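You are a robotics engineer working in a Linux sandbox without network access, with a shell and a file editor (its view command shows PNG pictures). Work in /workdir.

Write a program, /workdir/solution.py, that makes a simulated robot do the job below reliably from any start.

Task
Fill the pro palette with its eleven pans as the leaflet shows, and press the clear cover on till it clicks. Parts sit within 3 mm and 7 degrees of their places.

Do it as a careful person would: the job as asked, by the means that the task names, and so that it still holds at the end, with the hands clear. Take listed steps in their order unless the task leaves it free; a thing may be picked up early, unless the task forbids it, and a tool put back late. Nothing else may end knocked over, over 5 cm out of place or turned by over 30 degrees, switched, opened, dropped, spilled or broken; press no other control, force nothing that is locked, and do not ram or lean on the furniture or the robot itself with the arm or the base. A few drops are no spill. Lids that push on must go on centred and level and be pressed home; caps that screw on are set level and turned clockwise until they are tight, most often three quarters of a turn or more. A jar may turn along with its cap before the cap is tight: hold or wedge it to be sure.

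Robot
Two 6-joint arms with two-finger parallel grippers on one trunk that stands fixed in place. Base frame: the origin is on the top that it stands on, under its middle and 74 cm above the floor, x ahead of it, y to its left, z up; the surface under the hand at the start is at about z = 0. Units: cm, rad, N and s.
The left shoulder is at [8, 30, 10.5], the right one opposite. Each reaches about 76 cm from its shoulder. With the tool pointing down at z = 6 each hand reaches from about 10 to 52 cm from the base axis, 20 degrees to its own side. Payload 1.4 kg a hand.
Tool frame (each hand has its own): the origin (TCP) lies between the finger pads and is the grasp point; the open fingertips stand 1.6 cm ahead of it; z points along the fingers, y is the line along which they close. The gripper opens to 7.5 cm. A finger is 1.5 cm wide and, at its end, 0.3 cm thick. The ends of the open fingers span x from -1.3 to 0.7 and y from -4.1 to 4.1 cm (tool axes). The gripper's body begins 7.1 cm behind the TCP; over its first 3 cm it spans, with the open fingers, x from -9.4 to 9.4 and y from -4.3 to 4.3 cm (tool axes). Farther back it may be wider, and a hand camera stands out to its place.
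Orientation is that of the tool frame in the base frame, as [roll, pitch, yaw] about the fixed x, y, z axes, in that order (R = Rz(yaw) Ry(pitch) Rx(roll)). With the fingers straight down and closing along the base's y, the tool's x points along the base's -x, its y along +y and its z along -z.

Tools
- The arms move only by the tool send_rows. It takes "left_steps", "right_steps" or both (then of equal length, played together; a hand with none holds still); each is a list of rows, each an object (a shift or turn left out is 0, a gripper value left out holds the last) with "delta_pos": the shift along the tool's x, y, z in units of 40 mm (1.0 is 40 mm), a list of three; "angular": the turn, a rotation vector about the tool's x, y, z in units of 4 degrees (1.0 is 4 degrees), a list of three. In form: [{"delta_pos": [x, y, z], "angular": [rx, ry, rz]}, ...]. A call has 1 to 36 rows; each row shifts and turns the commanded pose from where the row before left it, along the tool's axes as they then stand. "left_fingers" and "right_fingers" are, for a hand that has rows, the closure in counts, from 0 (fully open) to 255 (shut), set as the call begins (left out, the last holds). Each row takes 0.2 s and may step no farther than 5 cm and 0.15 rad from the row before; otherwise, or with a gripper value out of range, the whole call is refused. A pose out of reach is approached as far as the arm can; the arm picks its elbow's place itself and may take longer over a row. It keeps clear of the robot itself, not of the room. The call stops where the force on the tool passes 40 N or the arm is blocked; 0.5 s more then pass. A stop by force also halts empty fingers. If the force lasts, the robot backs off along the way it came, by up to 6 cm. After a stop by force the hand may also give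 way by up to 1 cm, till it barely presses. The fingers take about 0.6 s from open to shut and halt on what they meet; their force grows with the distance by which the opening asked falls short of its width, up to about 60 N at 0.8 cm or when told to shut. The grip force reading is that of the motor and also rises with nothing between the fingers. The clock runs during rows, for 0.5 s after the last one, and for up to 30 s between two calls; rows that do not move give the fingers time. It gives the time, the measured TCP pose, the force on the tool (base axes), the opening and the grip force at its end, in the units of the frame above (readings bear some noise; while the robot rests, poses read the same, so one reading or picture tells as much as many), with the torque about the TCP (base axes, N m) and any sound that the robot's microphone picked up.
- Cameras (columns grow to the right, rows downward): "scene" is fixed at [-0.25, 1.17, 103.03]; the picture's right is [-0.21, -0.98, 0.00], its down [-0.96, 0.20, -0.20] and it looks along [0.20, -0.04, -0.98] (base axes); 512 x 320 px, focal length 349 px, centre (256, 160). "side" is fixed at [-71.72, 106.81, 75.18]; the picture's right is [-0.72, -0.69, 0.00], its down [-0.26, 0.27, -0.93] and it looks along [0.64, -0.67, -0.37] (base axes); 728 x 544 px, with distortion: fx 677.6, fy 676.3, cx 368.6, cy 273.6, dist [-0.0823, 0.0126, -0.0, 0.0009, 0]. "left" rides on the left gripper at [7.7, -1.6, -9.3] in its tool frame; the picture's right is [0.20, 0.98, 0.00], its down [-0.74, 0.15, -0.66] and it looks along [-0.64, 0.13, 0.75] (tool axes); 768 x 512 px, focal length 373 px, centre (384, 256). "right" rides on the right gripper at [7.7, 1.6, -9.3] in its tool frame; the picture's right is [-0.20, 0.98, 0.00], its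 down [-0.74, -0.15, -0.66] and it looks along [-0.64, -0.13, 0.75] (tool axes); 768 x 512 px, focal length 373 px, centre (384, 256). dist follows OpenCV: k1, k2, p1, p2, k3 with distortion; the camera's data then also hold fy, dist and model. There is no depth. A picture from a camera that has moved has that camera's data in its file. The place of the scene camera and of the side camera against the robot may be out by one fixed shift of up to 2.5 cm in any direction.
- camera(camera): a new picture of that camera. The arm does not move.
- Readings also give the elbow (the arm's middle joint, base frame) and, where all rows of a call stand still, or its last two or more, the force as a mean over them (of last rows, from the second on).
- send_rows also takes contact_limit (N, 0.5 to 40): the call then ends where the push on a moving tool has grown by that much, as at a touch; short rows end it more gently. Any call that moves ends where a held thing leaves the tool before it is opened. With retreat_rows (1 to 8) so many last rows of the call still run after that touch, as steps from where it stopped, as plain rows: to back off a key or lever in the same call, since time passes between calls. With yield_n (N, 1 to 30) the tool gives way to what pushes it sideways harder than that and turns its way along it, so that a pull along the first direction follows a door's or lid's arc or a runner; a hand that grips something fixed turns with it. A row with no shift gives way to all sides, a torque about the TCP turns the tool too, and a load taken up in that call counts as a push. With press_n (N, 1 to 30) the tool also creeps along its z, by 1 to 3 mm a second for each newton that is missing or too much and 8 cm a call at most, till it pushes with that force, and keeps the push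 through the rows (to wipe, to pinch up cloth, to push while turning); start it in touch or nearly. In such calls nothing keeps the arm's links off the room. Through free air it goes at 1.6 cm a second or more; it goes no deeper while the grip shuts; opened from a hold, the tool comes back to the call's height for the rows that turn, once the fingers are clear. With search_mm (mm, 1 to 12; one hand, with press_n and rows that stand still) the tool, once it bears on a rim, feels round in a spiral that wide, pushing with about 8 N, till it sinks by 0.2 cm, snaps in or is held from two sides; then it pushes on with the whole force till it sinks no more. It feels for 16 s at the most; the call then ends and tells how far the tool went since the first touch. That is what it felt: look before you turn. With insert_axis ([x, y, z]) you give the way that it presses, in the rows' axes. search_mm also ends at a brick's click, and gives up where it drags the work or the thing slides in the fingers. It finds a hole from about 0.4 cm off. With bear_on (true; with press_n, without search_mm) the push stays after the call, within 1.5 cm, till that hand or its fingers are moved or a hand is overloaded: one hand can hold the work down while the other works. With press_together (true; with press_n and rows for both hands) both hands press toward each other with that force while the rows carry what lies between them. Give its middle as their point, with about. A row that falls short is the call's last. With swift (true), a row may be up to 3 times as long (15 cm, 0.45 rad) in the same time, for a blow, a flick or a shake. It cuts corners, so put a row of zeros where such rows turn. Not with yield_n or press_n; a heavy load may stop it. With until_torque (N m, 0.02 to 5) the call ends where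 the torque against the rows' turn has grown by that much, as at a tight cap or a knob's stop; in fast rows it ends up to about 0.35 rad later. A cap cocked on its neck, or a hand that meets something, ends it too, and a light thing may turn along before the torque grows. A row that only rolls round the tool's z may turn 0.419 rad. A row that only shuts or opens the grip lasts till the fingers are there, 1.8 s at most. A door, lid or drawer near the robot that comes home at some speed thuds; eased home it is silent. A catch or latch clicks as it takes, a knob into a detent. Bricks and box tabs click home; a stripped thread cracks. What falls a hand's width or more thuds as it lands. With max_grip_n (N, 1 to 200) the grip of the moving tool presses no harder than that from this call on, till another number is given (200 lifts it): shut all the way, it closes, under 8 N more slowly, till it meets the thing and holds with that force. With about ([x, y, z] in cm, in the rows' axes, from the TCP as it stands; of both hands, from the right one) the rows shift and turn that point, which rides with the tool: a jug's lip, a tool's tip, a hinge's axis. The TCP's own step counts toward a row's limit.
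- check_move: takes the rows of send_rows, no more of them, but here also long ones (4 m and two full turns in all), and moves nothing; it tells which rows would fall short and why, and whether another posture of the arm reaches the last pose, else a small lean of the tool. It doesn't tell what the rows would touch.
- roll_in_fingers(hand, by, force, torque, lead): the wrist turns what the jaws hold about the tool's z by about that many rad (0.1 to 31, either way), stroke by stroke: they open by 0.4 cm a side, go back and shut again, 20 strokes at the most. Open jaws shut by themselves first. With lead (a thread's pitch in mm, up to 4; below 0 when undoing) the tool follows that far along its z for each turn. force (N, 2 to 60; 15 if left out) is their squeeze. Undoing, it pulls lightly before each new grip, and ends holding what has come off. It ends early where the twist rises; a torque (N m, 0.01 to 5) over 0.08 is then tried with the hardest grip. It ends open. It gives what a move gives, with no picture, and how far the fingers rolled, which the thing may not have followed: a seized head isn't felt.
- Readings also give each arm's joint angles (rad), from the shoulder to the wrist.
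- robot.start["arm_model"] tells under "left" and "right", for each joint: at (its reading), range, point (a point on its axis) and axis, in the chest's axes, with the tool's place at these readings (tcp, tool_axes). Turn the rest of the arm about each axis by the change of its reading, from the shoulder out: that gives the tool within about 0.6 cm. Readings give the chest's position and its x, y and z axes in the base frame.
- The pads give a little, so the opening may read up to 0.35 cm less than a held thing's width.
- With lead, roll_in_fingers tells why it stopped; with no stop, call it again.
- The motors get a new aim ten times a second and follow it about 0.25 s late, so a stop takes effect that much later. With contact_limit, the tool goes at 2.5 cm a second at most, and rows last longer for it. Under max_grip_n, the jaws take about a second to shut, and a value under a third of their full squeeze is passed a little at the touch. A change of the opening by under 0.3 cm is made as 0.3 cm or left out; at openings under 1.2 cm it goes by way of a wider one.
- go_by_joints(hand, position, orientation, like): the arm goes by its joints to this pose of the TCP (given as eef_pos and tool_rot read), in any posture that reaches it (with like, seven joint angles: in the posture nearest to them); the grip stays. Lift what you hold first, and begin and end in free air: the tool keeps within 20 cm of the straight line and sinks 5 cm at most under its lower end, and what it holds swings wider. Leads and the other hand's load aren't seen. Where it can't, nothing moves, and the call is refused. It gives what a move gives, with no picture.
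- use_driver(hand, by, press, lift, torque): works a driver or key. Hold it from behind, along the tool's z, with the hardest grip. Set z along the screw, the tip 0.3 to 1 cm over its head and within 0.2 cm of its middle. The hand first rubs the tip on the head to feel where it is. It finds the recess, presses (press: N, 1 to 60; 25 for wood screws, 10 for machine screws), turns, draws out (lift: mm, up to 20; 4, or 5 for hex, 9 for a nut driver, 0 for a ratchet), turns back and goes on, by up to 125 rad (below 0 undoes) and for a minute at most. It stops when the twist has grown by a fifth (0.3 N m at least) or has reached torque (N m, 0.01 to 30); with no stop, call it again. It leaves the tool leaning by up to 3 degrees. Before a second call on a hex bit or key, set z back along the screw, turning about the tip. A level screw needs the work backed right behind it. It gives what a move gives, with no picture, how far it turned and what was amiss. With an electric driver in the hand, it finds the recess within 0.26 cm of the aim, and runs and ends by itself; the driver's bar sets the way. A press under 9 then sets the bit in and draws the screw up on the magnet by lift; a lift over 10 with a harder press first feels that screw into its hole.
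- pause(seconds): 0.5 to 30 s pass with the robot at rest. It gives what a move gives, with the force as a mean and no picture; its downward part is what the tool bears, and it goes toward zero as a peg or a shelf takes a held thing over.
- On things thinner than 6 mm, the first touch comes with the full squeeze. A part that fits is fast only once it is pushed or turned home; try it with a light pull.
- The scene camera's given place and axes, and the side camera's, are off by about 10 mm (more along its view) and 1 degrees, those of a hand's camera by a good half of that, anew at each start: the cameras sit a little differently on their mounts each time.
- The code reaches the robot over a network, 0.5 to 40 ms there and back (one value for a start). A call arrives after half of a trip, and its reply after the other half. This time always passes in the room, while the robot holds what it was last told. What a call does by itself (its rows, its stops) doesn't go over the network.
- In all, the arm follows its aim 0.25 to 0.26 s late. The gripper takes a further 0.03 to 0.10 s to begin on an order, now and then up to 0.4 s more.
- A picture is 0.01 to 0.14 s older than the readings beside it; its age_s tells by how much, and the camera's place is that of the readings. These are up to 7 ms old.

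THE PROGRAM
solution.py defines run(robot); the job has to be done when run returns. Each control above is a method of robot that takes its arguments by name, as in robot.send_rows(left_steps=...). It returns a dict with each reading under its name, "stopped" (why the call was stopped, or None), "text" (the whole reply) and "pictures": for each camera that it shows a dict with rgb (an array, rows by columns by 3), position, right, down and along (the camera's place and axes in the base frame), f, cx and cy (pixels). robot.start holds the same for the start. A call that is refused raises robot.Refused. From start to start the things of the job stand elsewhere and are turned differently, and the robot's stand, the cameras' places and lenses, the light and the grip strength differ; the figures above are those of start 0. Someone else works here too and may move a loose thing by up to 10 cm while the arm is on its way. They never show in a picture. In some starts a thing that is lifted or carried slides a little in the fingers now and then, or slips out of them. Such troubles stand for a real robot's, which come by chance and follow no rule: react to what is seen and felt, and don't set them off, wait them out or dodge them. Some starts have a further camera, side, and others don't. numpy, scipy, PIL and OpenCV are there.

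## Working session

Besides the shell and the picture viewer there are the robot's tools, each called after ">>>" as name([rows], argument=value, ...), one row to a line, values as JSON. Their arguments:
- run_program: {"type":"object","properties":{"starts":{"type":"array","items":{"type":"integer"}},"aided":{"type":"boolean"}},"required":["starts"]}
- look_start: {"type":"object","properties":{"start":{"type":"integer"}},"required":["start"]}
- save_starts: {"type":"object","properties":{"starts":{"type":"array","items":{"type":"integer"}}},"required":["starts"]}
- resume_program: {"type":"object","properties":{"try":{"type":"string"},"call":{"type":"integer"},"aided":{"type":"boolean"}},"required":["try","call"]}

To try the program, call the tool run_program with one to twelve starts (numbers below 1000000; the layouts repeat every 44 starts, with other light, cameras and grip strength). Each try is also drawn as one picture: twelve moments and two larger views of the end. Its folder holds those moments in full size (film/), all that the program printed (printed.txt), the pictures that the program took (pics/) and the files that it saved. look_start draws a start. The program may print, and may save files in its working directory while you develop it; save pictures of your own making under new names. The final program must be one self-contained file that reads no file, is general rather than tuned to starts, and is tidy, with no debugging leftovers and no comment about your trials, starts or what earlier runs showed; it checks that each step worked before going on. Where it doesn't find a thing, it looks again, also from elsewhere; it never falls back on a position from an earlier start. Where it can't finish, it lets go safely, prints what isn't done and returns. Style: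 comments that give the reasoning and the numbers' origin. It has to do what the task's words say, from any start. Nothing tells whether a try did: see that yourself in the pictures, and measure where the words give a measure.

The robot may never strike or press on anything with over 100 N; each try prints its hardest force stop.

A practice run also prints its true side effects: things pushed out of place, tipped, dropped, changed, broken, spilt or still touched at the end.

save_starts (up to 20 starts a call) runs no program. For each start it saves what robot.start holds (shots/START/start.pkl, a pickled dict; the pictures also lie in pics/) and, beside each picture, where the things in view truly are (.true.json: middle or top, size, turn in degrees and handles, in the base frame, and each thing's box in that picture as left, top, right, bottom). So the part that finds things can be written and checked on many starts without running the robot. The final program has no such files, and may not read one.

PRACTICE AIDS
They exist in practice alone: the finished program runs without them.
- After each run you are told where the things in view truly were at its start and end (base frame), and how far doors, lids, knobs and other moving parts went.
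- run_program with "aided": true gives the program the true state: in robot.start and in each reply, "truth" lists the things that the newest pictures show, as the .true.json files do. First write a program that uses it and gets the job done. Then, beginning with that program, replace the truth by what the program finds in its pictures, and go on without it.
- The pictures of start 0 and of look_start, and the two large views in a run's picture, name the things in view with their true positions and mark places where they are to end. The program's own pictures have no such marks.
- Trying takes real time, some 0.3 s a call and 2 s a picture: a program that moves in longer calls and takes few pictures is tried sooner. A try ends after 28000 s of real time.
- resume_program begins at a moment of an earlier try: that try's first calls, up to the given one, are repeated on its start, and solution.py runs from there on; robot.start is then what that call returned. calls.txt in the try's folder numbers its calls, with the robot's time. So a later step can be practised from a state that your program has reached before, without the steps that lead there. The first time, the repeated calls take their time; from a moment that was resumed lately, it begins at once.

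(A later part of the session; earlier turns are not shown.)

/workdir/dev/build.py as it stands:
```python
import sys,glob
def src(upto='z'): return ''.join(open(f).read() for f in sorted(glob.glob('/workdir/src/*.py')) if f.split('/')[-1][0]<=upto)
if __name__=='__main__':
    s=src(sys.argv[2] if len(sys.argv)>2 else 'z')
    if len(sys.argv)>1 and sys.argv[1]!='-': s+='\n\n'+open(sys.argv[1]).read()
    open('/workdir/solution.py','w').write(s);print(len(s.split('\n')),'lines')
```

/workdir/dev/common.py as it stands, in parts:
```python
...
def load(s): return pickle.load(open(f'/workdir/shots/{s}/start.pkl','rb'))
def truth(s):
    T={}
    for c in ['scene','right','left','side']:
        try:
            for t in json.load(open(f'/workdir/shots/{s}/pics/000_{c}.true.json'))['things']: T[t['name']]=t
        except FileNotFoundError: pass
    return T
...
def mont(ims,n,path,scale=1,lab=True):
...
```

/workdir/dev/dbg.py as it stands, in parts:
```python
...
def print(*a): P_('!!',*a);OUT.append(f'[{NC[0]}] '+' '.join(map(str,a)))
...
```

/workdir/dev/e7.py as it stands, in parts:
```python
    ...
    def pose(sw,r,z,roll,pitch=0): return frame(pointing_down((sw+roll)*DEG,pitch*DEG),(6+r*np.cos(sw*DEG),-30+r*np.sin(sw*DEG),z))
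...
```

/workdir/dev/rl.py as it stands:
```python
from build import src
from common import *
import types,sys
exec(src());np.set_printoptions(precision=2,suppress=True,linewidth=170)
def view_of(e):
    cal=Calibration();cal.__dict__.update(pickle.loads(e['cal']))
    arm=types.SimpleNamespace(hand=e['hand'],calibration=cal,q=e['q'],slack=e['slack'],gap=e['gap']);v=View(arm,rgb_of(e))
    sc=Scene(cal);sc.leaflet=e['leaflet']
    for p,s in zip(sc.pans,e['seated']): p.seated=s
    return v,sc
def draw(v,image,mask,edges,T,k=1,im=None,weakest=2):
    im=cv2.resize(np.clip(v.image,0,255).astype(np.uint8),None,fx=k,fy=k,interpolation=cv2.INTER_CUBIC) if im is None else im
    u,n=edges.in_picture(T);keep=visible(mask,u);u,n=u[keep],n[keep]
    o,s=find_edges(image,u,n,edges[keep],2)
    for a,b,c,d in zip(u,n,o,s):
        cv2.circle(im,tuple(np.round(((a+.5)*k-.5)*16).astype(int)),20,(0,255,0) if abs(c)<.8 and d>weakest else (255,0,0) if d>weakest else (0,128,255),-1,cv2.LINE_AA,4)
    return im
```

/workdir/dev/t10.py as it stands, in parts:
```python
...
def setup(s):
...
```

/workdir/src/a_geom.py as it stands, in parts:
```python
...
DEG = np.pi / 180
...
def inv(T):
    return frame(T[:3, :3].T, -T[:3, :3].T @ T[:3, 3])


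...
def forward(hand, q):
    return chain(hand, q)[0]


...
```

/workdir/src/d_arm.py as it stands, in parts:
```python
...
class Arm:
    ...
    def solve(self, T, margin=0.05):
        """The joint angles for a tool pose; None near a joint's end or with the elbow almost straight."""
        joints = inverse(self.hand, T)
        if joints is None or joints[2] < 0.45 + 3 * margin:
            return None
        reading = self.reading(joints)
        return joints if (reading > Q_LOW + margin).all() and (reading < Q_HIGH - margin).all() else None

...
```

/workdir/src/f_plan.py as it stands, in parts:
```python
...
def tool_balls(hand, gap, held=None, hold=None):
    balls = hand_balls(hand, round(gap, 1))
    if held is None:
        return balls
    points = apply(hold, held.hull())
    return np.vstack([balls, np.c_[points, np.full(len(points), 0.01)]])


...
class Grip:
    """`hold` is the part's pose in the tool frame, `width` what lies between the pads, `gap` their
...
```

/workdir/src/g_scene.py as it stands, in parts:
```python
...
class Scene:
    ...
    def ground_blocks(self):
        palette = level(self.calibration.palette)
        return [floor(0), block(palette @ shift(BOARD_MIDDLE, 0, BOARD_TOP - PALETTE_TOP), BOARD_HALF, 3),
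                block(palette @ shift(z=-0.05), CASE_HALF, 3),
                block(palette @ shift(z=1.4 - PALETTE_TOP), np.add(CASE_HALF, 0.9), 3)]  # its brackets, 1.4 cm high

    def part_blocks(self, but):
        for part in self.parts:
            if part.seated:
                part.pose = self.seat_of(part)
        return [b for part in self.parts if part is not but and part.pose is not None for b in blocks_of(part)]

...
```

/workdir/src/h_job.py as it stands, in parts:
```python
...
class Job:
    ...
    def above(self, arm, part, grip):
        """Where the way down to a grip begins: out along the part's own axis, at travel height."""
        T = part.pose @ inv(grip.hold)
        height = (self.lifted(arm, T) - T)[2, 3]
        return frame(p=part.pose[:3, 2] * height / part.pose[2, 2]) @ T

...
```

>>> run_program(starts=[27,71,3,32], aided=true)

```text
start 27: the program ran to its end; ended at 199 s after 63 calls; force stops 0; side effects: none; picture: runs/017_start27/film.png
truly, at the start (base frame, cm): face powder pan middle [6.1, 46.9, 0.7], turned -101.0 degrees; contour pan middle [41.4, 27.0, 1.5], turned -90.0 degrees; highlighter pan middle [41.4, 18.3, 1.5], turned -90.0 degrees; red lip pan middle [42.6, 45.3, 1.5], turned 167.0 degrees; pink lip pan middle [44.5, 5.2, 1.5], turned -2.0 degrees; orange lip pan middle [28.5, 56.0, 0.7], turned 147.0 degrees; teal shadow pan middle [20.8, 41.1, 1.5], turned 131.0 degrees; purple shadow pan middle [45.8, 55.0, 0.7], turned -43.0 degrees; green shadow pan middle [35.8, 55.5, 0.7], turned -136.0 degrees; blue shadow pan middle [29.2, 33.5, 1.5], turned -89.0 degrees; yellow shadow pan middle [50.7, 47.0, 0.7], turned 92.0 degrees; palette cover middle [25.0, -6.0, 2.5], turned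 -47.0 degrees
truly, at the end (base frame, cm): face powder pan middle [6.1, 46.9, 0.7], turned -101.0 degrees; contour pan middle [41.4, 27.0, 1.5], turned -90.0 degrees; highlighter pan middle [41.4, 18.3, 1.5], turned -90.0 degrees; red lip pan middle [42.6, 45.3, 1.5], turned 167.0 degrees; pink lip pan middle [44.5, 5.2, 1.5], turned -2.0 degrees; orange lip pan middle [28.5, 56.0, 0.7], turned 147.0 degrees; teal shadow pan middle [20.8, 41.1, 1.5], turned 131.0 degrees; purple shadow pan middle [45.8, 55.0, 0.7], turned -43.0 degrees; green shadow pan middle [35.8, 55.5, 0.7], turned -136.0 degrees; blue shadow pan middle [29.2, 33.5, 1.5], turned -89.0 degrees; palette cover middle [25.0, -6.0, 2.5], turned -47.0 degrees; pro palette middle [26.6, 19.5, 1.8], turned -90.0 degrees; beige work board middle [31.6, 19.5, 0.7], turned -90.0 degrees; palette leaflet middle [58.6, 17.4, 13.3], turned -89.0 degrees
[61] Giving up: survey only
[63] Not in place: highlighter pan, contour pan, face powder pan, orange lip pan, pink lip pan, red lip pan, g
[63] cpu 19 pictures 26

start 71: the program ran to its end; ended at 78 s after 28 calls; force stops 0; side effects: none; picture: runs/017_start71/film.png
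truly, at the start (base frame, cm): face powder pan middle [6.1, 46.9, 0.7], turned -101.0 degrees; contour pan middle [41.4, 27.0, 1.5], turned -90.0 degrees; highlighter pan middle [41.4, 18.3, 1.5], turned -90.0 degrees; red lip pan middle [42.6, 45.3, 1.5], turned 167.0 degrees; pink lip pan middle [44.5, 5.2, 1.5], turned -2.0 degrees; orange lip pan middle [28.5, 56.0, 0.7], turned 147.0 degrees; teal shadow pan middle [20.8, 41.1, 1.5], turned 131.0 degrees; purple shadow pan middle [45.8, 55.0, 0.7], turned -43.0 degrees; green shadow pan middle [35.8, 55.5, 0.7], turned -136.0 degrees; blue shadow pan middle [29.2, 33.5, 1.5], turned -89.0 degrees; yellow shadow pan middle [50.7, 47.0, 0.7], turned 92.0 degrees; palette cover middle [25.0, -6.0, 2.5], turned -47.0 degrees
truly, at the end (base frame, cm): face powder pan middle [6.1, 46.9, 0.7], turned -101.0 degrees; contour pan middle [41.4, 27.0, 1.5], turned -90.0 degrees; highlighter pan middle [41.4, 18.3, 1.5], turned -90.0 degrees; red lip pan middle [42.6, 45.3, 1.5], turned 167.0 degrees; pink lip pan middle [44.5, 5.2, 1.5], turned -2.0 degrees; orange lip pan middle [28.5, 56.0, 0.7], turned 147.0 degrees; teal shadow pan middle [20.8, 41.1, 1.5], turned 131.0 degrees; purple shadow pan middle [45.8, 55.0, 0.7], turned -43.0 degrees; green shadow pan middle [35.8, 55.5, 0.7], turned -136.0 degrees; blue shadow pan middle [29.2, 33.5, 1.5], turned -89.0 degrees; yellow shadow pan middle [50.7, 47.0, 0.7], turned 92.0 degrees; palette cover middle [25.0, -6.0, 2.5], turned -47.0 degrees; pro palette middle [26.6, 19.5, 1.8], turned -90.0 degrees; beige work board middle [31.6, 19.5, 0.7], turned -90.0 degrees; palette leaflet middle [58.6, 17.4, 13.3], turned -89.0 degrees
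[26] Giving up: survey only
[28] Not in place: highlighter pan, contour pan, face powder pan, orange lip pan, pink lip pan, red lip pan, g
[28] cpu 12 pictures 12

start 3: the program ran to its end; ended at 70 s after 23 calls; force stops 0; side effects: none; picture: runs/017_start3/film.png
truly, at the start (base frame, cm): face powder pan middle [2.2, -11.5, 0.7], turned 154.0 degrees; contour pan middle [41.3, -31.9, 1.5], turned -3.0 degrees; highlighter pan middle [41.4, -21.7, 1.5], turned -90.0 degrees; red lip pan middle [35.9, 14.5, 0.7], turned -137.0 degrees; pink lip pan middle [39.1, -5.0, 1.5], turned 171.0 degrees; orange lip pan middle [36.5, -26.7, 1.5], turned -54.0 degrees; teal shadow pan middle [23.4, -4.8, 1.5], turned 28.0 degrees; purple shadow pan middle [20.3, 8.3, 1.2], turned -23.0 degrees; green shadow pan middle [43.3, 15.6, 0.7], turned 164.0 degrees; blue shadow pan middle [32.8, -7.1, 1.5], turned -57.0 degrees; yellow shadow pan middle [35.9, 3.1, 1.5], turned 83.0 degrees; palette cover middle [34.6, -43.5, 2.5], turned -5.0 degrees; beige work board middle [31.6, -20.5, 0.7], turned -90.0 degrees; pro palette middle [26.6, -20.5, 1.8], turned -90.0 degrees; palette leaflet middle [59.5, -23.8, 13.3], turned -87.0 degrees; black buffing brush middle [34.1, -25.2, -31.2], turned -90.0 degrees
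truly, at the end (base frame, cm): face powder pan middle [2.2, -11.5, 0.7], turned 154.0 degrees; contour pan middle [41.3, -31.9, 1.5], turned -3.0 degrees; highlighter pan middle [41.4, -21.7, 1.5], turned -90.0 degrees; red lip pan middle [35.9, 14.5, 0.7], turned -137.0 degrees; pink lip pan middle [39.1, -5.0, 1.5], turned 171.0 degrees; orange lip pan middle [36.5, -26.7, 1.5], turned -54.0 degrees; teal shadow pan middle [23.4, -4.8, 1.5], turned 28.0 degrees; purple shadow pan middle [20.3, 8.3, 1.2], turned -23.0 degrees; green shadow pan middle [43.3, 15.6, 0.7], turned 164.0 degrees; blue shadow pan middle [32.8, -7.1, 1.5], turned -57.0 degrees; yellow shadow pan middle [35.9, 3.1, 1.5], turned 83.0 degrees; palette cover middle [34.6, -43.5, 2.5], turned -5.0 degrees; pro palette middle [26.6, -20.5, 1.8], turned -90.0 degrees; beige work board middle [31.6, -20.5, 0.7], turned -90.0 degrees; palette leaflet middle [59.5, -23.8, 13.3], turned -87.0 degrees; square post middle [25.2, -41.8, -27.7], turned -90.0 degrees
[21] Giving up: survey only
[23] Not in place: highlighter pan, contour pan, face powder pan, orange lip pan, pink lip pan, red lip pan, g
[23] cpu 8 pictures 10

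start 32: the program ran to its end; ended at 78 s after 23 calls; force stops 0; side effects: none; picture: runs/017_start32/film.png
truly, at the start (base frame, cm): face powder pan middle [30.3, 19.6, 1.5], turned -81.0 degrees; contour pan middle [43.6, -10.1, 1.5], turned 173.0 degrees; highlighter pan middle [40.4, -2.7, 1.5], turned -134.0 degrees; red lip pan middle [40.9, 24.1, 1.5], turned -179.0 degrees; pink lip pan middle [35.9, -8.2, 1.5], turned 180.0 degrees; orange lip pan middle [25.3, 31.9, 0.7], turned 95.0 degrees; teal shadow pan middle [1.7, 11.0, 0.7], turned -177.0 degrees; purple shadow pan middle [17.8, 21.7, 1.5], turned 126.0 degrees; green shadow pan middle [31.0, 26.3, 1.5], turned -165.0 degrees; blue shadow pan middle [44.0, 12.3, 1.5], turned -26.0 degrees; yellow shadow pan middle [34.0, 37.2, 0.7], turned 126.0 degrees; palette cover middle [34.9, -26.6, 2.5], turned -154.0 degrees; beige work board middle [31.6, -0.5, 0.7], turned -90.0 degrees; pro palette middle [26.6, -0.5, 1.8], turned -90.0 degrees; palette leaflet middle [59.6, 1.2, 13.3], turned -94.0 degrees
truly, at the end (base frame, cm): face powder pan middle [30.3, 19.6, 1.5], turned -81.0 degrees; contour pan middle [43.6, -10.1, 1.5], turned 173.0 degrees; highlighter pan middle [40.4, -2.7, 1.5], turned -134.0 degrees; red lip pan middle [40.9, 24.1, 1.5], turned -179.0 degrees; pink lip pan middle [35.9, -8.2, 1.5], turned 180.0 degrees; orange lip pan middle [25.3, 31.9, 0.7], turned 95.0 degrees; teal shadow pan middle [1.7, 11.0, 0.7], turned -177.0 degrees; purple shadow pan middle [17.8, 21.7, 1.5], turned 126.0 degrees; green shadow pan middle [31.0, 26.3, 1.5], turned -165.0 degrees; blue shadow pan middle [44.0, 12.3, 1.5], turned -26.0 degrees; yellow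 shadow pan middle [34.0, 37.2, 0.7], turned 126.0 degrees; palette cover middle [34.9, -26.6, 2.5], turned -154.0 degrees; pro palette middle [26.6, -0.5, 1.8], turned -90.0 degrees; beige work board middle [31.6, -0.5, 0.7], turned -90.0 degrees; palette leaflet middle [59.6, 1.2, 13.3], turned -94.0 degrees
[21] Giving up: survey only
[23] Not in place: highlighter pan, contour pan, face powder pan, orange lip pan, pink lip pan, red lip pan, g
[23] cpu 9 pictures 10
```

```bash
cd /workdir/dev; cat > lag.py <<'E'
from rl import *
import glob
def read(f):
    f=open(f,'rb');L=[]
    while True:
        try: L.append(pickle.load(f))
        except EOFError: return L
if __name__=='__main__':
  for d in sorted(glob.glob(f'/workdir/runs/{int(sys.argv[1]):03d}_start{sys.argv[2]}')):
    print(d)
    for e in read(d+'/lag.pkl')[:int(sys.argv[3])]:
        if e['command'] is None: continue
        w=np.sign(e['path'][-1]-e['path'][0]) 
        print(e['call'],e['hand'][0],e['q'].round(1),'lag',np.round((e['command']-e['q'])*1000).astype(int),'miss',np.round((e['q']-e['goal'])*1000).astype(int),((forward(e['hand'],e['q'])-forward(e['hand'],e['goal']))[:3,3]*10).round(0))
E
python lag.py 17 27 32; python lag.py 17 71 12;python lag.py 17 3 10
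```

```text
/workdir/runs/017_start27
2 r [-0.  -0.   1.8  1.3  1.6 -0. ] lag [ -6 -11   8  -4   9 -10] miss [-1 -8  5 -8  2 -4] [ 1. -1.  0.]
5 l [ 0.9  0.2  1.6  1.4  1.6 -1.6] lag [  0  -7  -1  -4  -1 -10] miss [  5 -11  13  -7 -12  -4] [-4. -1. -0.]
7 l [1.  0.1 1.7 1.3 1.6 0. ] lag [  7 -18  12  -7  10  12] miss [-4  4 -4 -2  1  1] [ 2. -1. -0.]
9 l [ 0.2  0.2  1.8  1.4  1.7 -0.7] lag [ -4   8  22 -15   9 -13] miss [ -3   6 -12   8   2   1] [1. 1. 1.]
11 l [ 0.3 -0.3  2.   1.3  1.6 -0. ] lag [ 13  -5  12   2 -13  17] miss [ -8 -11   3 -16   4  -5] [3. 2. 1.]
13 l [ 0.8 -0.1  1.8  1.3  1.8  0.8] lag [ 10   7 -12  11  14  16] miss [-1  6 -6  4 -3 -2] [ 0. -1.  0.]
15 l [ 0.1  0.1  1.7  1.4  1.6 -0.8] lag [ -2  10 -14   5  -7  -8] miss [-4  0 -3  7 -4 -4] [-1.  1.  1.]
17 l [-0.   0.   1.8  1.4  1.6 -0. ] lag [ -3 -19  14  -7  11  15] miss [-3  7  0  0  3  0] [ 0.  1. -1.]
18 r [0.8 0.2 1.5 1.2 1.6 0. ] lag [  1  21 -19 -17  -4   5] miss [ 4 -7  1  8 -9  8] [-4.  0.  2.]
20 r [ 1.3 -0.1  1.8  1.3  1.7  0.9] lag [  5 -15  13   6   8  10] miss [-1 -1 -3  5  3 -1] [ 0. -1.  1.]
22 r [ 1.  -0.1  1.9  1.3  1.5 -1.6] lag [-2 10 11 13 -5 -7] miss [-5  6 -2 -4 -4 -6] [ 1.  1. -1.]
24 r [ 0.   0.   1.8  1.3  1.5 -0. ] lag [ -3   7 -14   7   2   9] miss [-2  7 -3  2  6  0] [ 0. -1. -1.]
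25 l [-0.7 -0.2  1.9  1.4  1.6  0.7] lag [ -8 -19  19   2 -13   3] miss [ 3  3 -5  8  3 11] [-0. -1.  1.]
28 l [ 1.5 -0.3  2.1  1.4  1.6 -1.6] lag [  9  -6  12   3  -7 -11] miss [  1 -11   5   5  -6   1] [-1.  2.  0.]
31 l [-1.  -0.3  2.1  1.4  1.6  1.5] lag [ -3   4 -15  -7   6  12] miss [-4  6  0 -1  7 -2] [-1.  1. -1.]
34 l [-0.3  0.5  1.1  1.5  1.4 -0.9] lag [  2  16  -7   0 -12 -11] miss [ 9 -8 -9  6  1  1] [ 1. -3.  5.]
36 l [-1.  -0.2  2.   1.4  1.6  0.7] lag [ -5 -17  15   7  10   6] miss [ 0  4  0 -3  1  4] [ 0.  1. -1.]
38 l [ 1.4  0.3  1.4  1.5  1.6 -0.8] lag [  7  18 -24  13   7  -6] miss [ 0 -6 12 -7  5 -4] [ 1.  1. -1.]
40 l [-0.   0.   1.8  1.4  1.6 -0. ] lag [ -1 -19  13  -2  -9  11] miss [-5  4  2 -6 -3 -3] [ 1.  1. -2.]
41 r [0.2 0.1 1.7 1.4 1.5 0.8] lag [  4  12 -13   6  -9   3] miss [ 0 -1 -2  1  1  6] [0. 0. 1.]
43 r [ 0.5  0.5  1.4  1.3  1.7 -1.6] lag [ 7 15 -8 -8  9 -7] miss [-3 -3 -5 -3 -3 -3] [2. 0. 2.]
45 r [ 1.3  0.5  1.1  1.3  1.5 -0. ] lag [  1 -15 -23  -5  -9   9] miss [ 4 -1 12 -5  1 -2] [-2. -1. -3.]
47 r [ 0.  -0.3  2.   1.3  1.7  0.8] lag [ -6 -12  15   9   8   7] miss [ 2 -5 -6 -1  0  2] [1. 1. 3.]
49 r [ 0.   0.   1.8  1.3  1.5 -0. ] lag [  8  13 -19  13  -8  -8] miss [-5  1  3 -5 -1 -1] [ 0. -1. -1.]
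50 l [-0.5  0.2  1.5  1.4  1.8  0.8] lag [ -7  12 -10 -12  10   7] miss [ 2  2 -8  5  1  2] [ 1. -0.  1.]
53 l [ 1.4  0.2  1.6  1.4  1.6 -1.6] lag [  7  17 -18  11  -9  -8] miss [ 1 -4 33 -2 -2 -1] [-2.  7. -7.]
55 l [ 0.4 -0.1  1.9  1.4  1.6 -1.6] lag [  0 -25  20  10  -4   6] miss [ -5   8 -11   0  -7   2] [ 2. -1.  0.]
57 l [-0.1  0.5  1.4  1.3  1.8 -1.6] lag [ 1 14 -9  8 11 -6] miss [-6  1 -5  3  0 12] [-1.  2.  1.]
60 l [-0.8 -0.3  2.   1.4  1.8  0.8] lag [ -8 -19  16  10   8   4] miss [ 7 -1 -1  1  2  2] [ 1. -1.  0.]
62 l [-0.   0.   1.8  1.4  1.6 -0. ] lag [  8  14 -17   6 -11 -12] miss [1 0 4 5 0 3] [-2. -0. -0.]
63 r [ 0.   0.   1.8  1.3  1.5 -0. ] lag [ 9 10 -9 12 -6 -5] miss [-4  4 -7 -3 -2 -4] [ 3. -1.  1.]
/workdir/runs/017_start71
2 r [ 0.   0.   1.8  1.3  1.6 -0. ] lag [ -7 -13  12  -8   9  -8] miss [ 0 -6  1 -4  2 -6] [ 0. -1.  1.]
5 l [ 0.9  0.2  1.6  1.3  1.6 -1.6] lag [ -1  -4  -7   0  -1 -14] miss [  6 -14  19 -11 -12   0] [-4. -1. -1.]
7 l [ 1.   0.1  1.7  1.3  1.6 -0. ] lag [  8 -15   7  -3  10  13] miss [-6  1  1 -4  1  0] [ 2.  0. -1.]
9 l [ 0.3 -0.3  2.   1.3  1.6 -0. ] lag [ -2 -11  14  11   4  -6] miss [-5 -3 -6  0  5 -8] [2. 2. 2.]
11 l [ 0.1  0.1  1.7  1.4  1.6 -0.8] lag [ -5   3 -11   9 -10  -8] miss [-1 11 -7  2  2 -2] [ 2.  0. -1.]
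13 l [ 0.8 -0.1  1.8  1.3  1.8  0.8] lag [  5 -12  13 -12  12  14] miss [ 1 -1 -2  3 -2  0] [-1.  0.  1.]
15 l [ 0.  -0.3  2.   1.4  1.4 -0.9] lag [ -5  -9  10  14 -13 -11] miss [ 0 -4  2 -1  1  2] [-1.  0.  0.]
17 l [-0.   0.   1.8  1.4  1.6 -0. ] lag [ -1   9 -16   8  11  14] miss [-5  0  1  4  2  2] [-1.  1. -0.]
18 r [1.3 0.2 1.5 1.3 1.8 0.9] lag [  2  13 -15 -10  11  11] miss [ 3  1 -3 -1 -1  2] [-1.  1.  1.]
20 r [ 1.  -0.1  1.9  1.3  1.5 -1.6] lag [-10 -16  10  10  -9 -14] miss [ 2  0  3  1 -3  3] [-1. -0. -1.]
22 r [ 0.8 -0.3  2.   1.3  1.5 -0. ] lag [ -4 -13  12 -14  -3  14] miss [-4 -4  1  1 -6 -3] [-1. -0.  1.]
24 r [0.  0.  1.8 1.3 1.5 0. ] lag [ -1  11 -17  10   2   2] miss [-6  6  1  4  8 11] [-1. -2. -1.]
/workdir/runs/017_start3
2 r [-0.   0.   1.8  1.3  1.6 -0. ] lag [  1 -18  22 -17   6   0] miss [ -8  -1  -9   5   5 -14] [ 1. -3.  2.]
4 l [ 0.9  0.2  1.6  1.4  1.6 -1.6] lag [  9 -16   5  -5   9  -9] miss [-4 -3  8 -7  2 -5] [ 1.  1. -1.]
6 l [-0.  -0.   1.8  1.3  1.5 -0. ] lag [ -3 -12   9  -7 -10  12] miss [-4 -6  1 -3 -2  1] [0. 1. 1.]
7 r [0.4 0.2 1.6 1.4 1.6 1.6] lag [  4  16 -16   4  -7  10] miss [ 1 -2 -2  7 -5  3] [-2.  1.  1.]
9 r [-0.3 -0.3  2.   1.3  1.4 -0.9] lag [ -3 -15   9  12 -10  -8] miss [-1 -4  8 -4  0 -1] [-1. -0. -1.]
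11 r [ 1.3 -0.3  1.9  1.3  1.8  0.8] lag [ 7 -5 -6  0 11 13] miss [ -2 -12 -11   9  -2  -2] [-0. -1.  5.]
13 r [ 0.  -0.3  2.   1.3  1.4 -0.9] lag [-11   9   7  -3 -12 -15] miss [  5   6   9 -10   4   7] [ 1.  1. -3.]
15 r [-0.   0.   1.8  1.3  1.6 -0. ] lag [ -5   7 -10   4   8   6] miss [-3  6 -7  2 -2  7] [ 1. -0.  0.]
16 l [ 1.3  0.5  1.1  1.4  1.4 -0.8] lag [  8  20 -15   8 -10 -10] miss [-1 -6 -3  3 -1 -2] [-0.  0.  3.]
18 l [1.1 0.5 1.1 1.2 1.6 0. ] lag [ -3 -18   0  -3   6   6] miss [-4  3 13 -5  6  7] [ 2.  2. -4.]
```

```bash
cd /workdir; grep -n "teal\|leaflet" runs/016_start41/printed.txt | cut -c1-200 | head -12; cat dev/t10.py; cd dev; python - <<'E'
from common import *
T=truth(41);print(T['palette leaflet'],T['teal shadow pan'])
s=load(41);mont([s['pictures'][c]['rgb'] for c in ('left',)]+[cv2.resize(s['pictures']['scene']['rgb'][:160,100:340],(768,512))],2,'a.png')
E
```

```text
25:[64] palette [ 26.53 -11.29  -0.02] [26.6, -10.5, 1.8] leaflet [ 48.   -11.2   -0.03] [58.8, -10.8, 13.3] -92.0 cpu 21
26:[64] high 1.2; cont 1.1; face 1.0; oran 1.1; pink 0.7; red  NONE; gree 1.2; purp 1.2; teal 1.7; yell 1.5; blue 1.2; cove 1.5 t4/4
109:Setback: the teal shadow pan can't be gripped where it lies
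110:Setback: the teal shadow pan can't be gripped where it lies
111:Setback: the teal shadow pan can't be gripped where it lies
112:Setback: the teal shadow pan can't be gripped where it lies
113:Setback: the teal shadow pan can't be gripped where it lies
114:Setback: the teal shadow pan can't be gripped where it lies
115:Setback: the teal shadow pan can't be gripped where it lies
116:Setback: the teal shadow pan can't be gripped where it lies
148:[327]    home teal shadow pan False 0.00 -0.00 0.0 0.0
151:Setback: the teal shadow pan can't be gripped where it lies
# offline planning test on true layouts
from build import src
from common import *
import types,time,sys
exec(src());np.set_printoptions(precision=2,suppress=True,linewidth=170)
def setup(s):
    d=load(s);tr=truth(s);rob=types.SimpleNamespace(start=d);j=Job(rob)
    for h in SIDE: j.calibration.mounts[h]=nominal_mount(h)
    pal=tr['pro palette']['centre'] if 'pro palette' in tr else [26.6,19.5,0]
    j.calibration.place_palette(shift(*pal))
    lf=tr.get('palette leaflet',dict(yaw=-90,centre=[59,19.5,0]));j.scene.leaflet=frame(rz((lf['yaw']+90)*DEG),lf['centre'][:2]+[0])@shift(-9.9)
    for p in j.scene.parts:
        t=tr.get('palette cover' if p.is_cover else p.name)
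        if t: p.note(frame(rz((t['yaw']+90)*DEG),np.array(t['centre'])+[0,0,.3 if p.is_cover else .7]),.5)
    for a in j.arms: a.q=inverse(a.hand,j.rest_pose(a));j.parked.add(a)
    return j
if __name__=='__main__':
  n=nr=0
  for s in range(int(sys.argv[1]),int(sys.argv[2])):
    j=setup(s);o=[];t=time.time()
    for p in j.scene.parts:
        if p.pose is None: o.append('?');p.seated=True;continue
        try:
            a,g,d=j.choose_grip(p);n+=1;nr+=not d;o.append(f"{a.hand[0]}{g.pitch/DEG:.0f}{'' if d else 'R'}{'n' if g.gap-g.width<1 else ''}{'s' if g.gap-g.width<.6 else ''}")
        except Setback as e: o.append(f'FAIL {p.name} {p.pose[:3,3]}')
        p.seated=True
    print(s,j.calibration.palette[:2,3],' '.join(o),'%.1f'%(time.time()-t))
  print(n,nr)
{'name': 'palette leaflet', 'centre': [58.8, -10.8, 13.3], 'size': [42.0, 19.3, 26.5], 'yaw': -92.0, 'tilt': 0, 'foot_top_z': [0.0, 26.5], 'box': [134, 189, 325, 353]} {'name': 'teal shadow pan', 'centre': [56.2, 14.2, 0.7], 'size': [2.8, 2.8, 1.4], 'yaw': -100.0, 'tilt': 0, 'foot_top_z': [0.0, 1.4], 'box': [163, 344, 179, 356]}
```

View /workdir/dev/a.png

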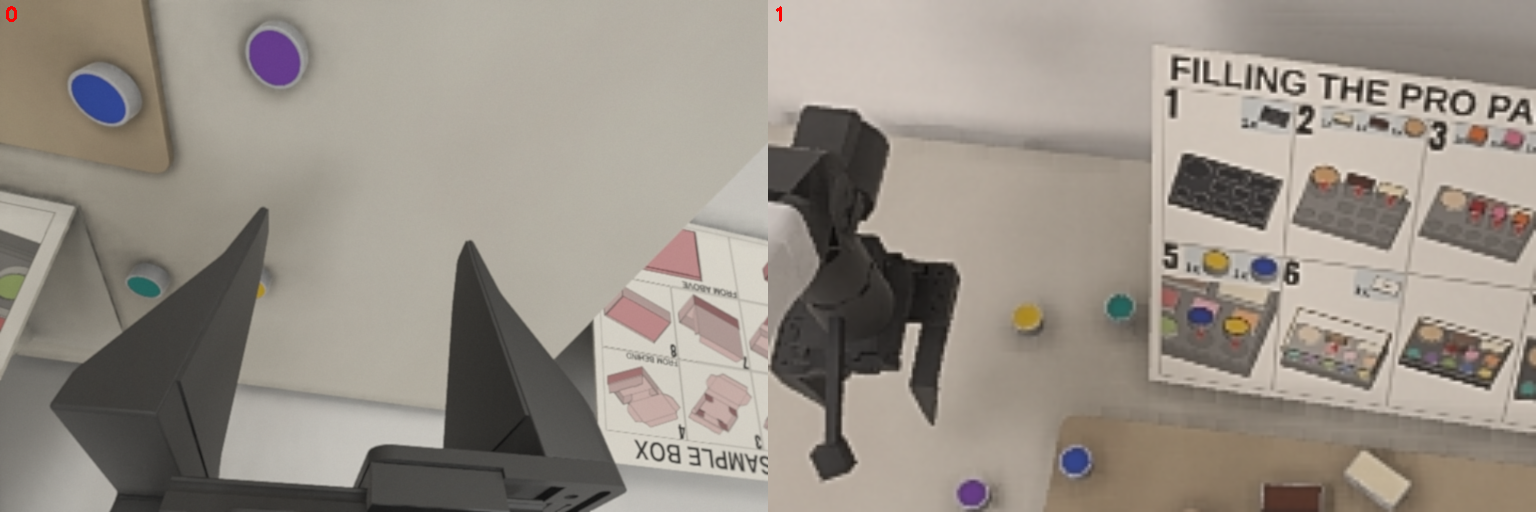

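```bash
cd /workdir/dev; timeout 550 python t10.py 0 44
```

```text
0 [ 26.6 -20.5] r0 r0 r0 r0 r0 r0 r0 l29R l0 r0 r0 r0 3.7
1 [ 26.6 -10.5] r0 r0 l0 l8R r0 r0 l0 l0 l0 l0R l0R r0 4.0
2 [ 26.6 -15.5] r0 l0R l8 l0R r0 r0 r0 l8 r0 r0 r0 r0 4.2
3 [ 26.6 -20.5] r0 r0 r0 r0 r0 l0R l0R r0 r0 r0 r0 r0 4.1
4 [ 26.6 -15.5] r0 r0 r0 r-8 r0 l0R r-15n r0 l0 l0R r0 r0 4.9
5 [ 26.6 -10.5] r0 l29R r0 r-8 r8 r0 r0 l0 l0 l0R l0R r0 4.0
6 [ 21.6 -15.5] r0 l0R r0 r-8 r0 l0R l0 r0 r0 r0 r0 r0 5.0
7 [ 26.6 -20.5] r0 r0 l0R l0R r8 r-8 l0R l15R r0 r0 r0 r0 3.2
8 [ 26.6 -20.5] r0 l0R r0 r0 r0 r0 l0R r0 r0 r0 r-8 r0 3.9
9 [21.6 -5.5] r0 l0 l0 r8 r0 l0 l0 l0 l0 l0 l0 r0 4.5
10 [ 26.6 -10.5] r0 r0 l0 r0 r0 l0 l0 l0 l0 l0R l0R r0 3.9
11 [ 26.6 -20.5] r0 l8R r0 r0 r0 r15 l0R r0 r0 r8 r0 r0 3.6
12 [ 26.6 -20.5] r0 r-15 r0 l8R r0 r0 l0R l0R r0 r0 r0 r0 3.0
13 [ 26.6 -20.5] r0 r0 r0 l22R r8 r0 l0R r0 l0 r0 r0 r0 3.7
14 [ 26.6 -15.5] r0 l0R l8 l22R r8 r0 r0 r0 r0 r0 r-8 r0 3.8
15 [ 26.6 -20.5] r0 r0 r0 l0R r0 l15R r0 r0 r0 r0 r0 r0 4.0
16 [ 26.6 -10.5] r0 r0 l0 l0R r0 l0 r0 l0 l0 l0R r0 r0 3.3
17 [ 26.6 -20.5] r0 r0 l0R r0 r0 r8 r0 r0 r0 r0 r0 r0 3.8
18 [ 26.6 -20.5] r0 l22R r0 l0R r-8ns l0R r0 r0 r0 r0 r0 r0 4.3
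19 [ 26.6 -10.5] r0 r8 l0 r0 r0 r8 r0 l0 l0 l0R l8R r0 3.2
20 [ 26.6 -20.5] r0 r0 r8 l29R r0 r8 r0 r0 l0 r0 r0 r0 4.2
21 [ 26.6 -20.5] r0n r0 l0R r0 r0 r0 r-8 r0 r0 r0 r-8 r0 3.3
22 [ 26.6 -10.5] r0 r0 r0 l0R l0R l0 l0 l0 l0 l0R r0 r0 3.8
23 [ 26.6 -20.5] r0 r0 l0R l36R r0 r0 r0 r0 r0 r0 l0R r0 3.3
24 [ 26.6 -20.5] r0 r0 r0 r0 r0 r0 l0R r0 r0 r0 r-8 r0 3.8
25 [ 26.6 -20.5] r0 l15R l0R r0 r0 l0R r8 r0 r0 r0 r0 r0 3.7
26 [21.6 -5.5] r0 r0 l0 l8 r0 l0 l0 l0 l0 l0 l0 r0 4.7
27 [26.6 19.5] l0 l0 l0 l0 l8 l0 l0 l8 l0 l8 l0 l0 3.5
28 [ 26.6 -20.5] r0 r0 r0 l0R r0 r0 r8 r0 l8 l0R r0 r0 3.9
29 [ 26.6 -20.5] r0 r0 r8 r8 r0 r0 l0R l0R r0 r-8 r0 r0 3.3
30 [ 21.6 -15.5] r0 r0 r0 l0R r0 r-8 l0 r0 l0 l0R l8R r0 4.2
31 [ 26.6 -20.5] r0 r0 r0 l0R r0 l0R r0 r0 r-8 l0R r0 r0 3.3
32 [26.6 -0.5] r8 r0 l0 l0 r0 l0 l0 l0 l0 l0 l0 r0 4.0
33 [ 26.6 -10.5] r0 r15 r0 l0R r0 l0 r0 r0 l0 l0R r0 r0 3.8
34 [ 26.6 -10.5] r0 r0 l0 l29R r0 r0 l0 r0 l0 r0 l0R r0 3.9
35 [ 26.6 -10.5] r0 r0 l0 l0R r0 l8 r0 l0 l0 l0R r0 r0 3.6
36 [ 26.6 -20.5] r0 r0 r0 l0R r0 l8R r0 l0R r0 r0 l0R r0 3.3
37 [ 26.6 -20.5] r0 l0R r-8 r0 r0 r0 r0 r0 l0 r0 r0 r0 4.0
38 [ 21.6 -10.5] r0 l8 l0 r0 r0 l0 l0 l0 l0 l0R r0 r0 3.7
39 [26.6 -0.5] r0 l0 l0 l0 r0 l0 l0 l0 l0 l0 l0 r0 3.7
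40 [26.6 -5.5] r0n r8 l0 r0 r0 l0 l0 l0 r0 l0 l0 r0 4.0
41 [ 26.6 -10.5] r0 r0 l0 l0R r0 r0 l0 l0 l36R l15R l0R r0 3.4
42 [ 26.6 -15.5] r0 r0 l8 r8 r0 r0 l0R r0 r0 l8R r0 r0 3.2
43 [ 26.6 -20.5] r0 r0 l0R r0 r0 r0 r0 r0 r-8 r0 r0 r0 3.8
528 83
```

```bash
cd /workdir/dev; cat > t12.py <<'E'
from t10 import *
j=setup(41);p=[p for p in j.scene.parts if 'teal' in p.name][0];a=j.arms[0]
print(p.pose[:3,3],j.scene.leaflet[:3,3])
for pitch in (15,22,29,36,43,48):
    o=[]
    for yaw in range(-90,61,15):
        g=Grip(yaw*DEG,pitch*DEG,-.65,2.8,.4,0);T=p.pose@inv(g.hold);top=j.above(a,p,g)
        path=[a.solve(T+t*(top-T)) for t in (0,.3,1)]
        if any(q is None for q in path): o.append('  -- ');continue
        room=j.room(a,tool_balls('left',g.gap),j.scene.ground_blocks()+j.scene.part_blocks(p))
        o.append('%5.1f'%min(map(room.clearance,path)))
    print(pitch,' '.join(o))
E
python t12.py
```

```text
[56.2 14.2  1.4] [ 48.91 -10.45   0.  ]
15   --    --    --    --    --    --    --    --    --    --    -- 
22   --    --    --   -2.5  -3.2  -2.8  -2.0  -2.2   --    --    -- 
29   --   -0.9  -1.1  -1.8  -1.9  -2.4  -1.9  -2.1  -2.2   --    -- 
36   --    0.6  -0.1  -0.8  -1.3  -1.3  -1.9  -1.8  -2.6  -2.8   -- 
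43   --    0.7   0.7   0.3  -0.5  -1.1  -1.2  -1.7  -2.5  -3.3   -- 
48   --    0.5   0.5   0.5   0.2  -1.5  -1.2  -1.8  -2.3  -3.5   -- 
```

```bash
cd /workdir/dev; python - <<'E'
from common import *
seen={}
for s in range(44):
    T=truth(s);p=T.get('pro palette',{'centre':[26.6,19.5,0]})['centre']
    for n,t in T.items():
        if not n.endswith(' pan') and t['foot_top_z'][1]>0.1: seen.setdefault(n,[]).append(np.r_[np.array(t['centre'])-[p[0],p[1],0],t['size'],t['foot_top_z'][1],t['yaw']])
for n,v in seen.items(): print(n,len(v),np.min(v,0).round(1),np.max(v,0).round(1))
E
```

```text
palette cover 44 [  -3.3  -30.     2.3   19.6   13.2    3.4    4.2 -180. ] [  9.8 -18.4   2.5  19.6  13.2   3.4   5.  166. ]
beige work board 43 [  5.    0.    0.7  56.   28.    1.4   1.4 -90. ] [  5.    0.    0.7  56.   28.    1.4   1.4 -90. ]
pro palette 43 [  0.    0.    1.8  19.6  13.2   2.    2.8 -90. ] [  0.    0.    1.8  19.6  13.2   2.    2.8 -90. ]
palette leaflet 43 [ 30.9  -4.7  13.3  42.   19.3  26.5  26.5 -96. ] [ 33.1   3.2  13.3  42.   19.3  26.5  26.5 -85. ]
```

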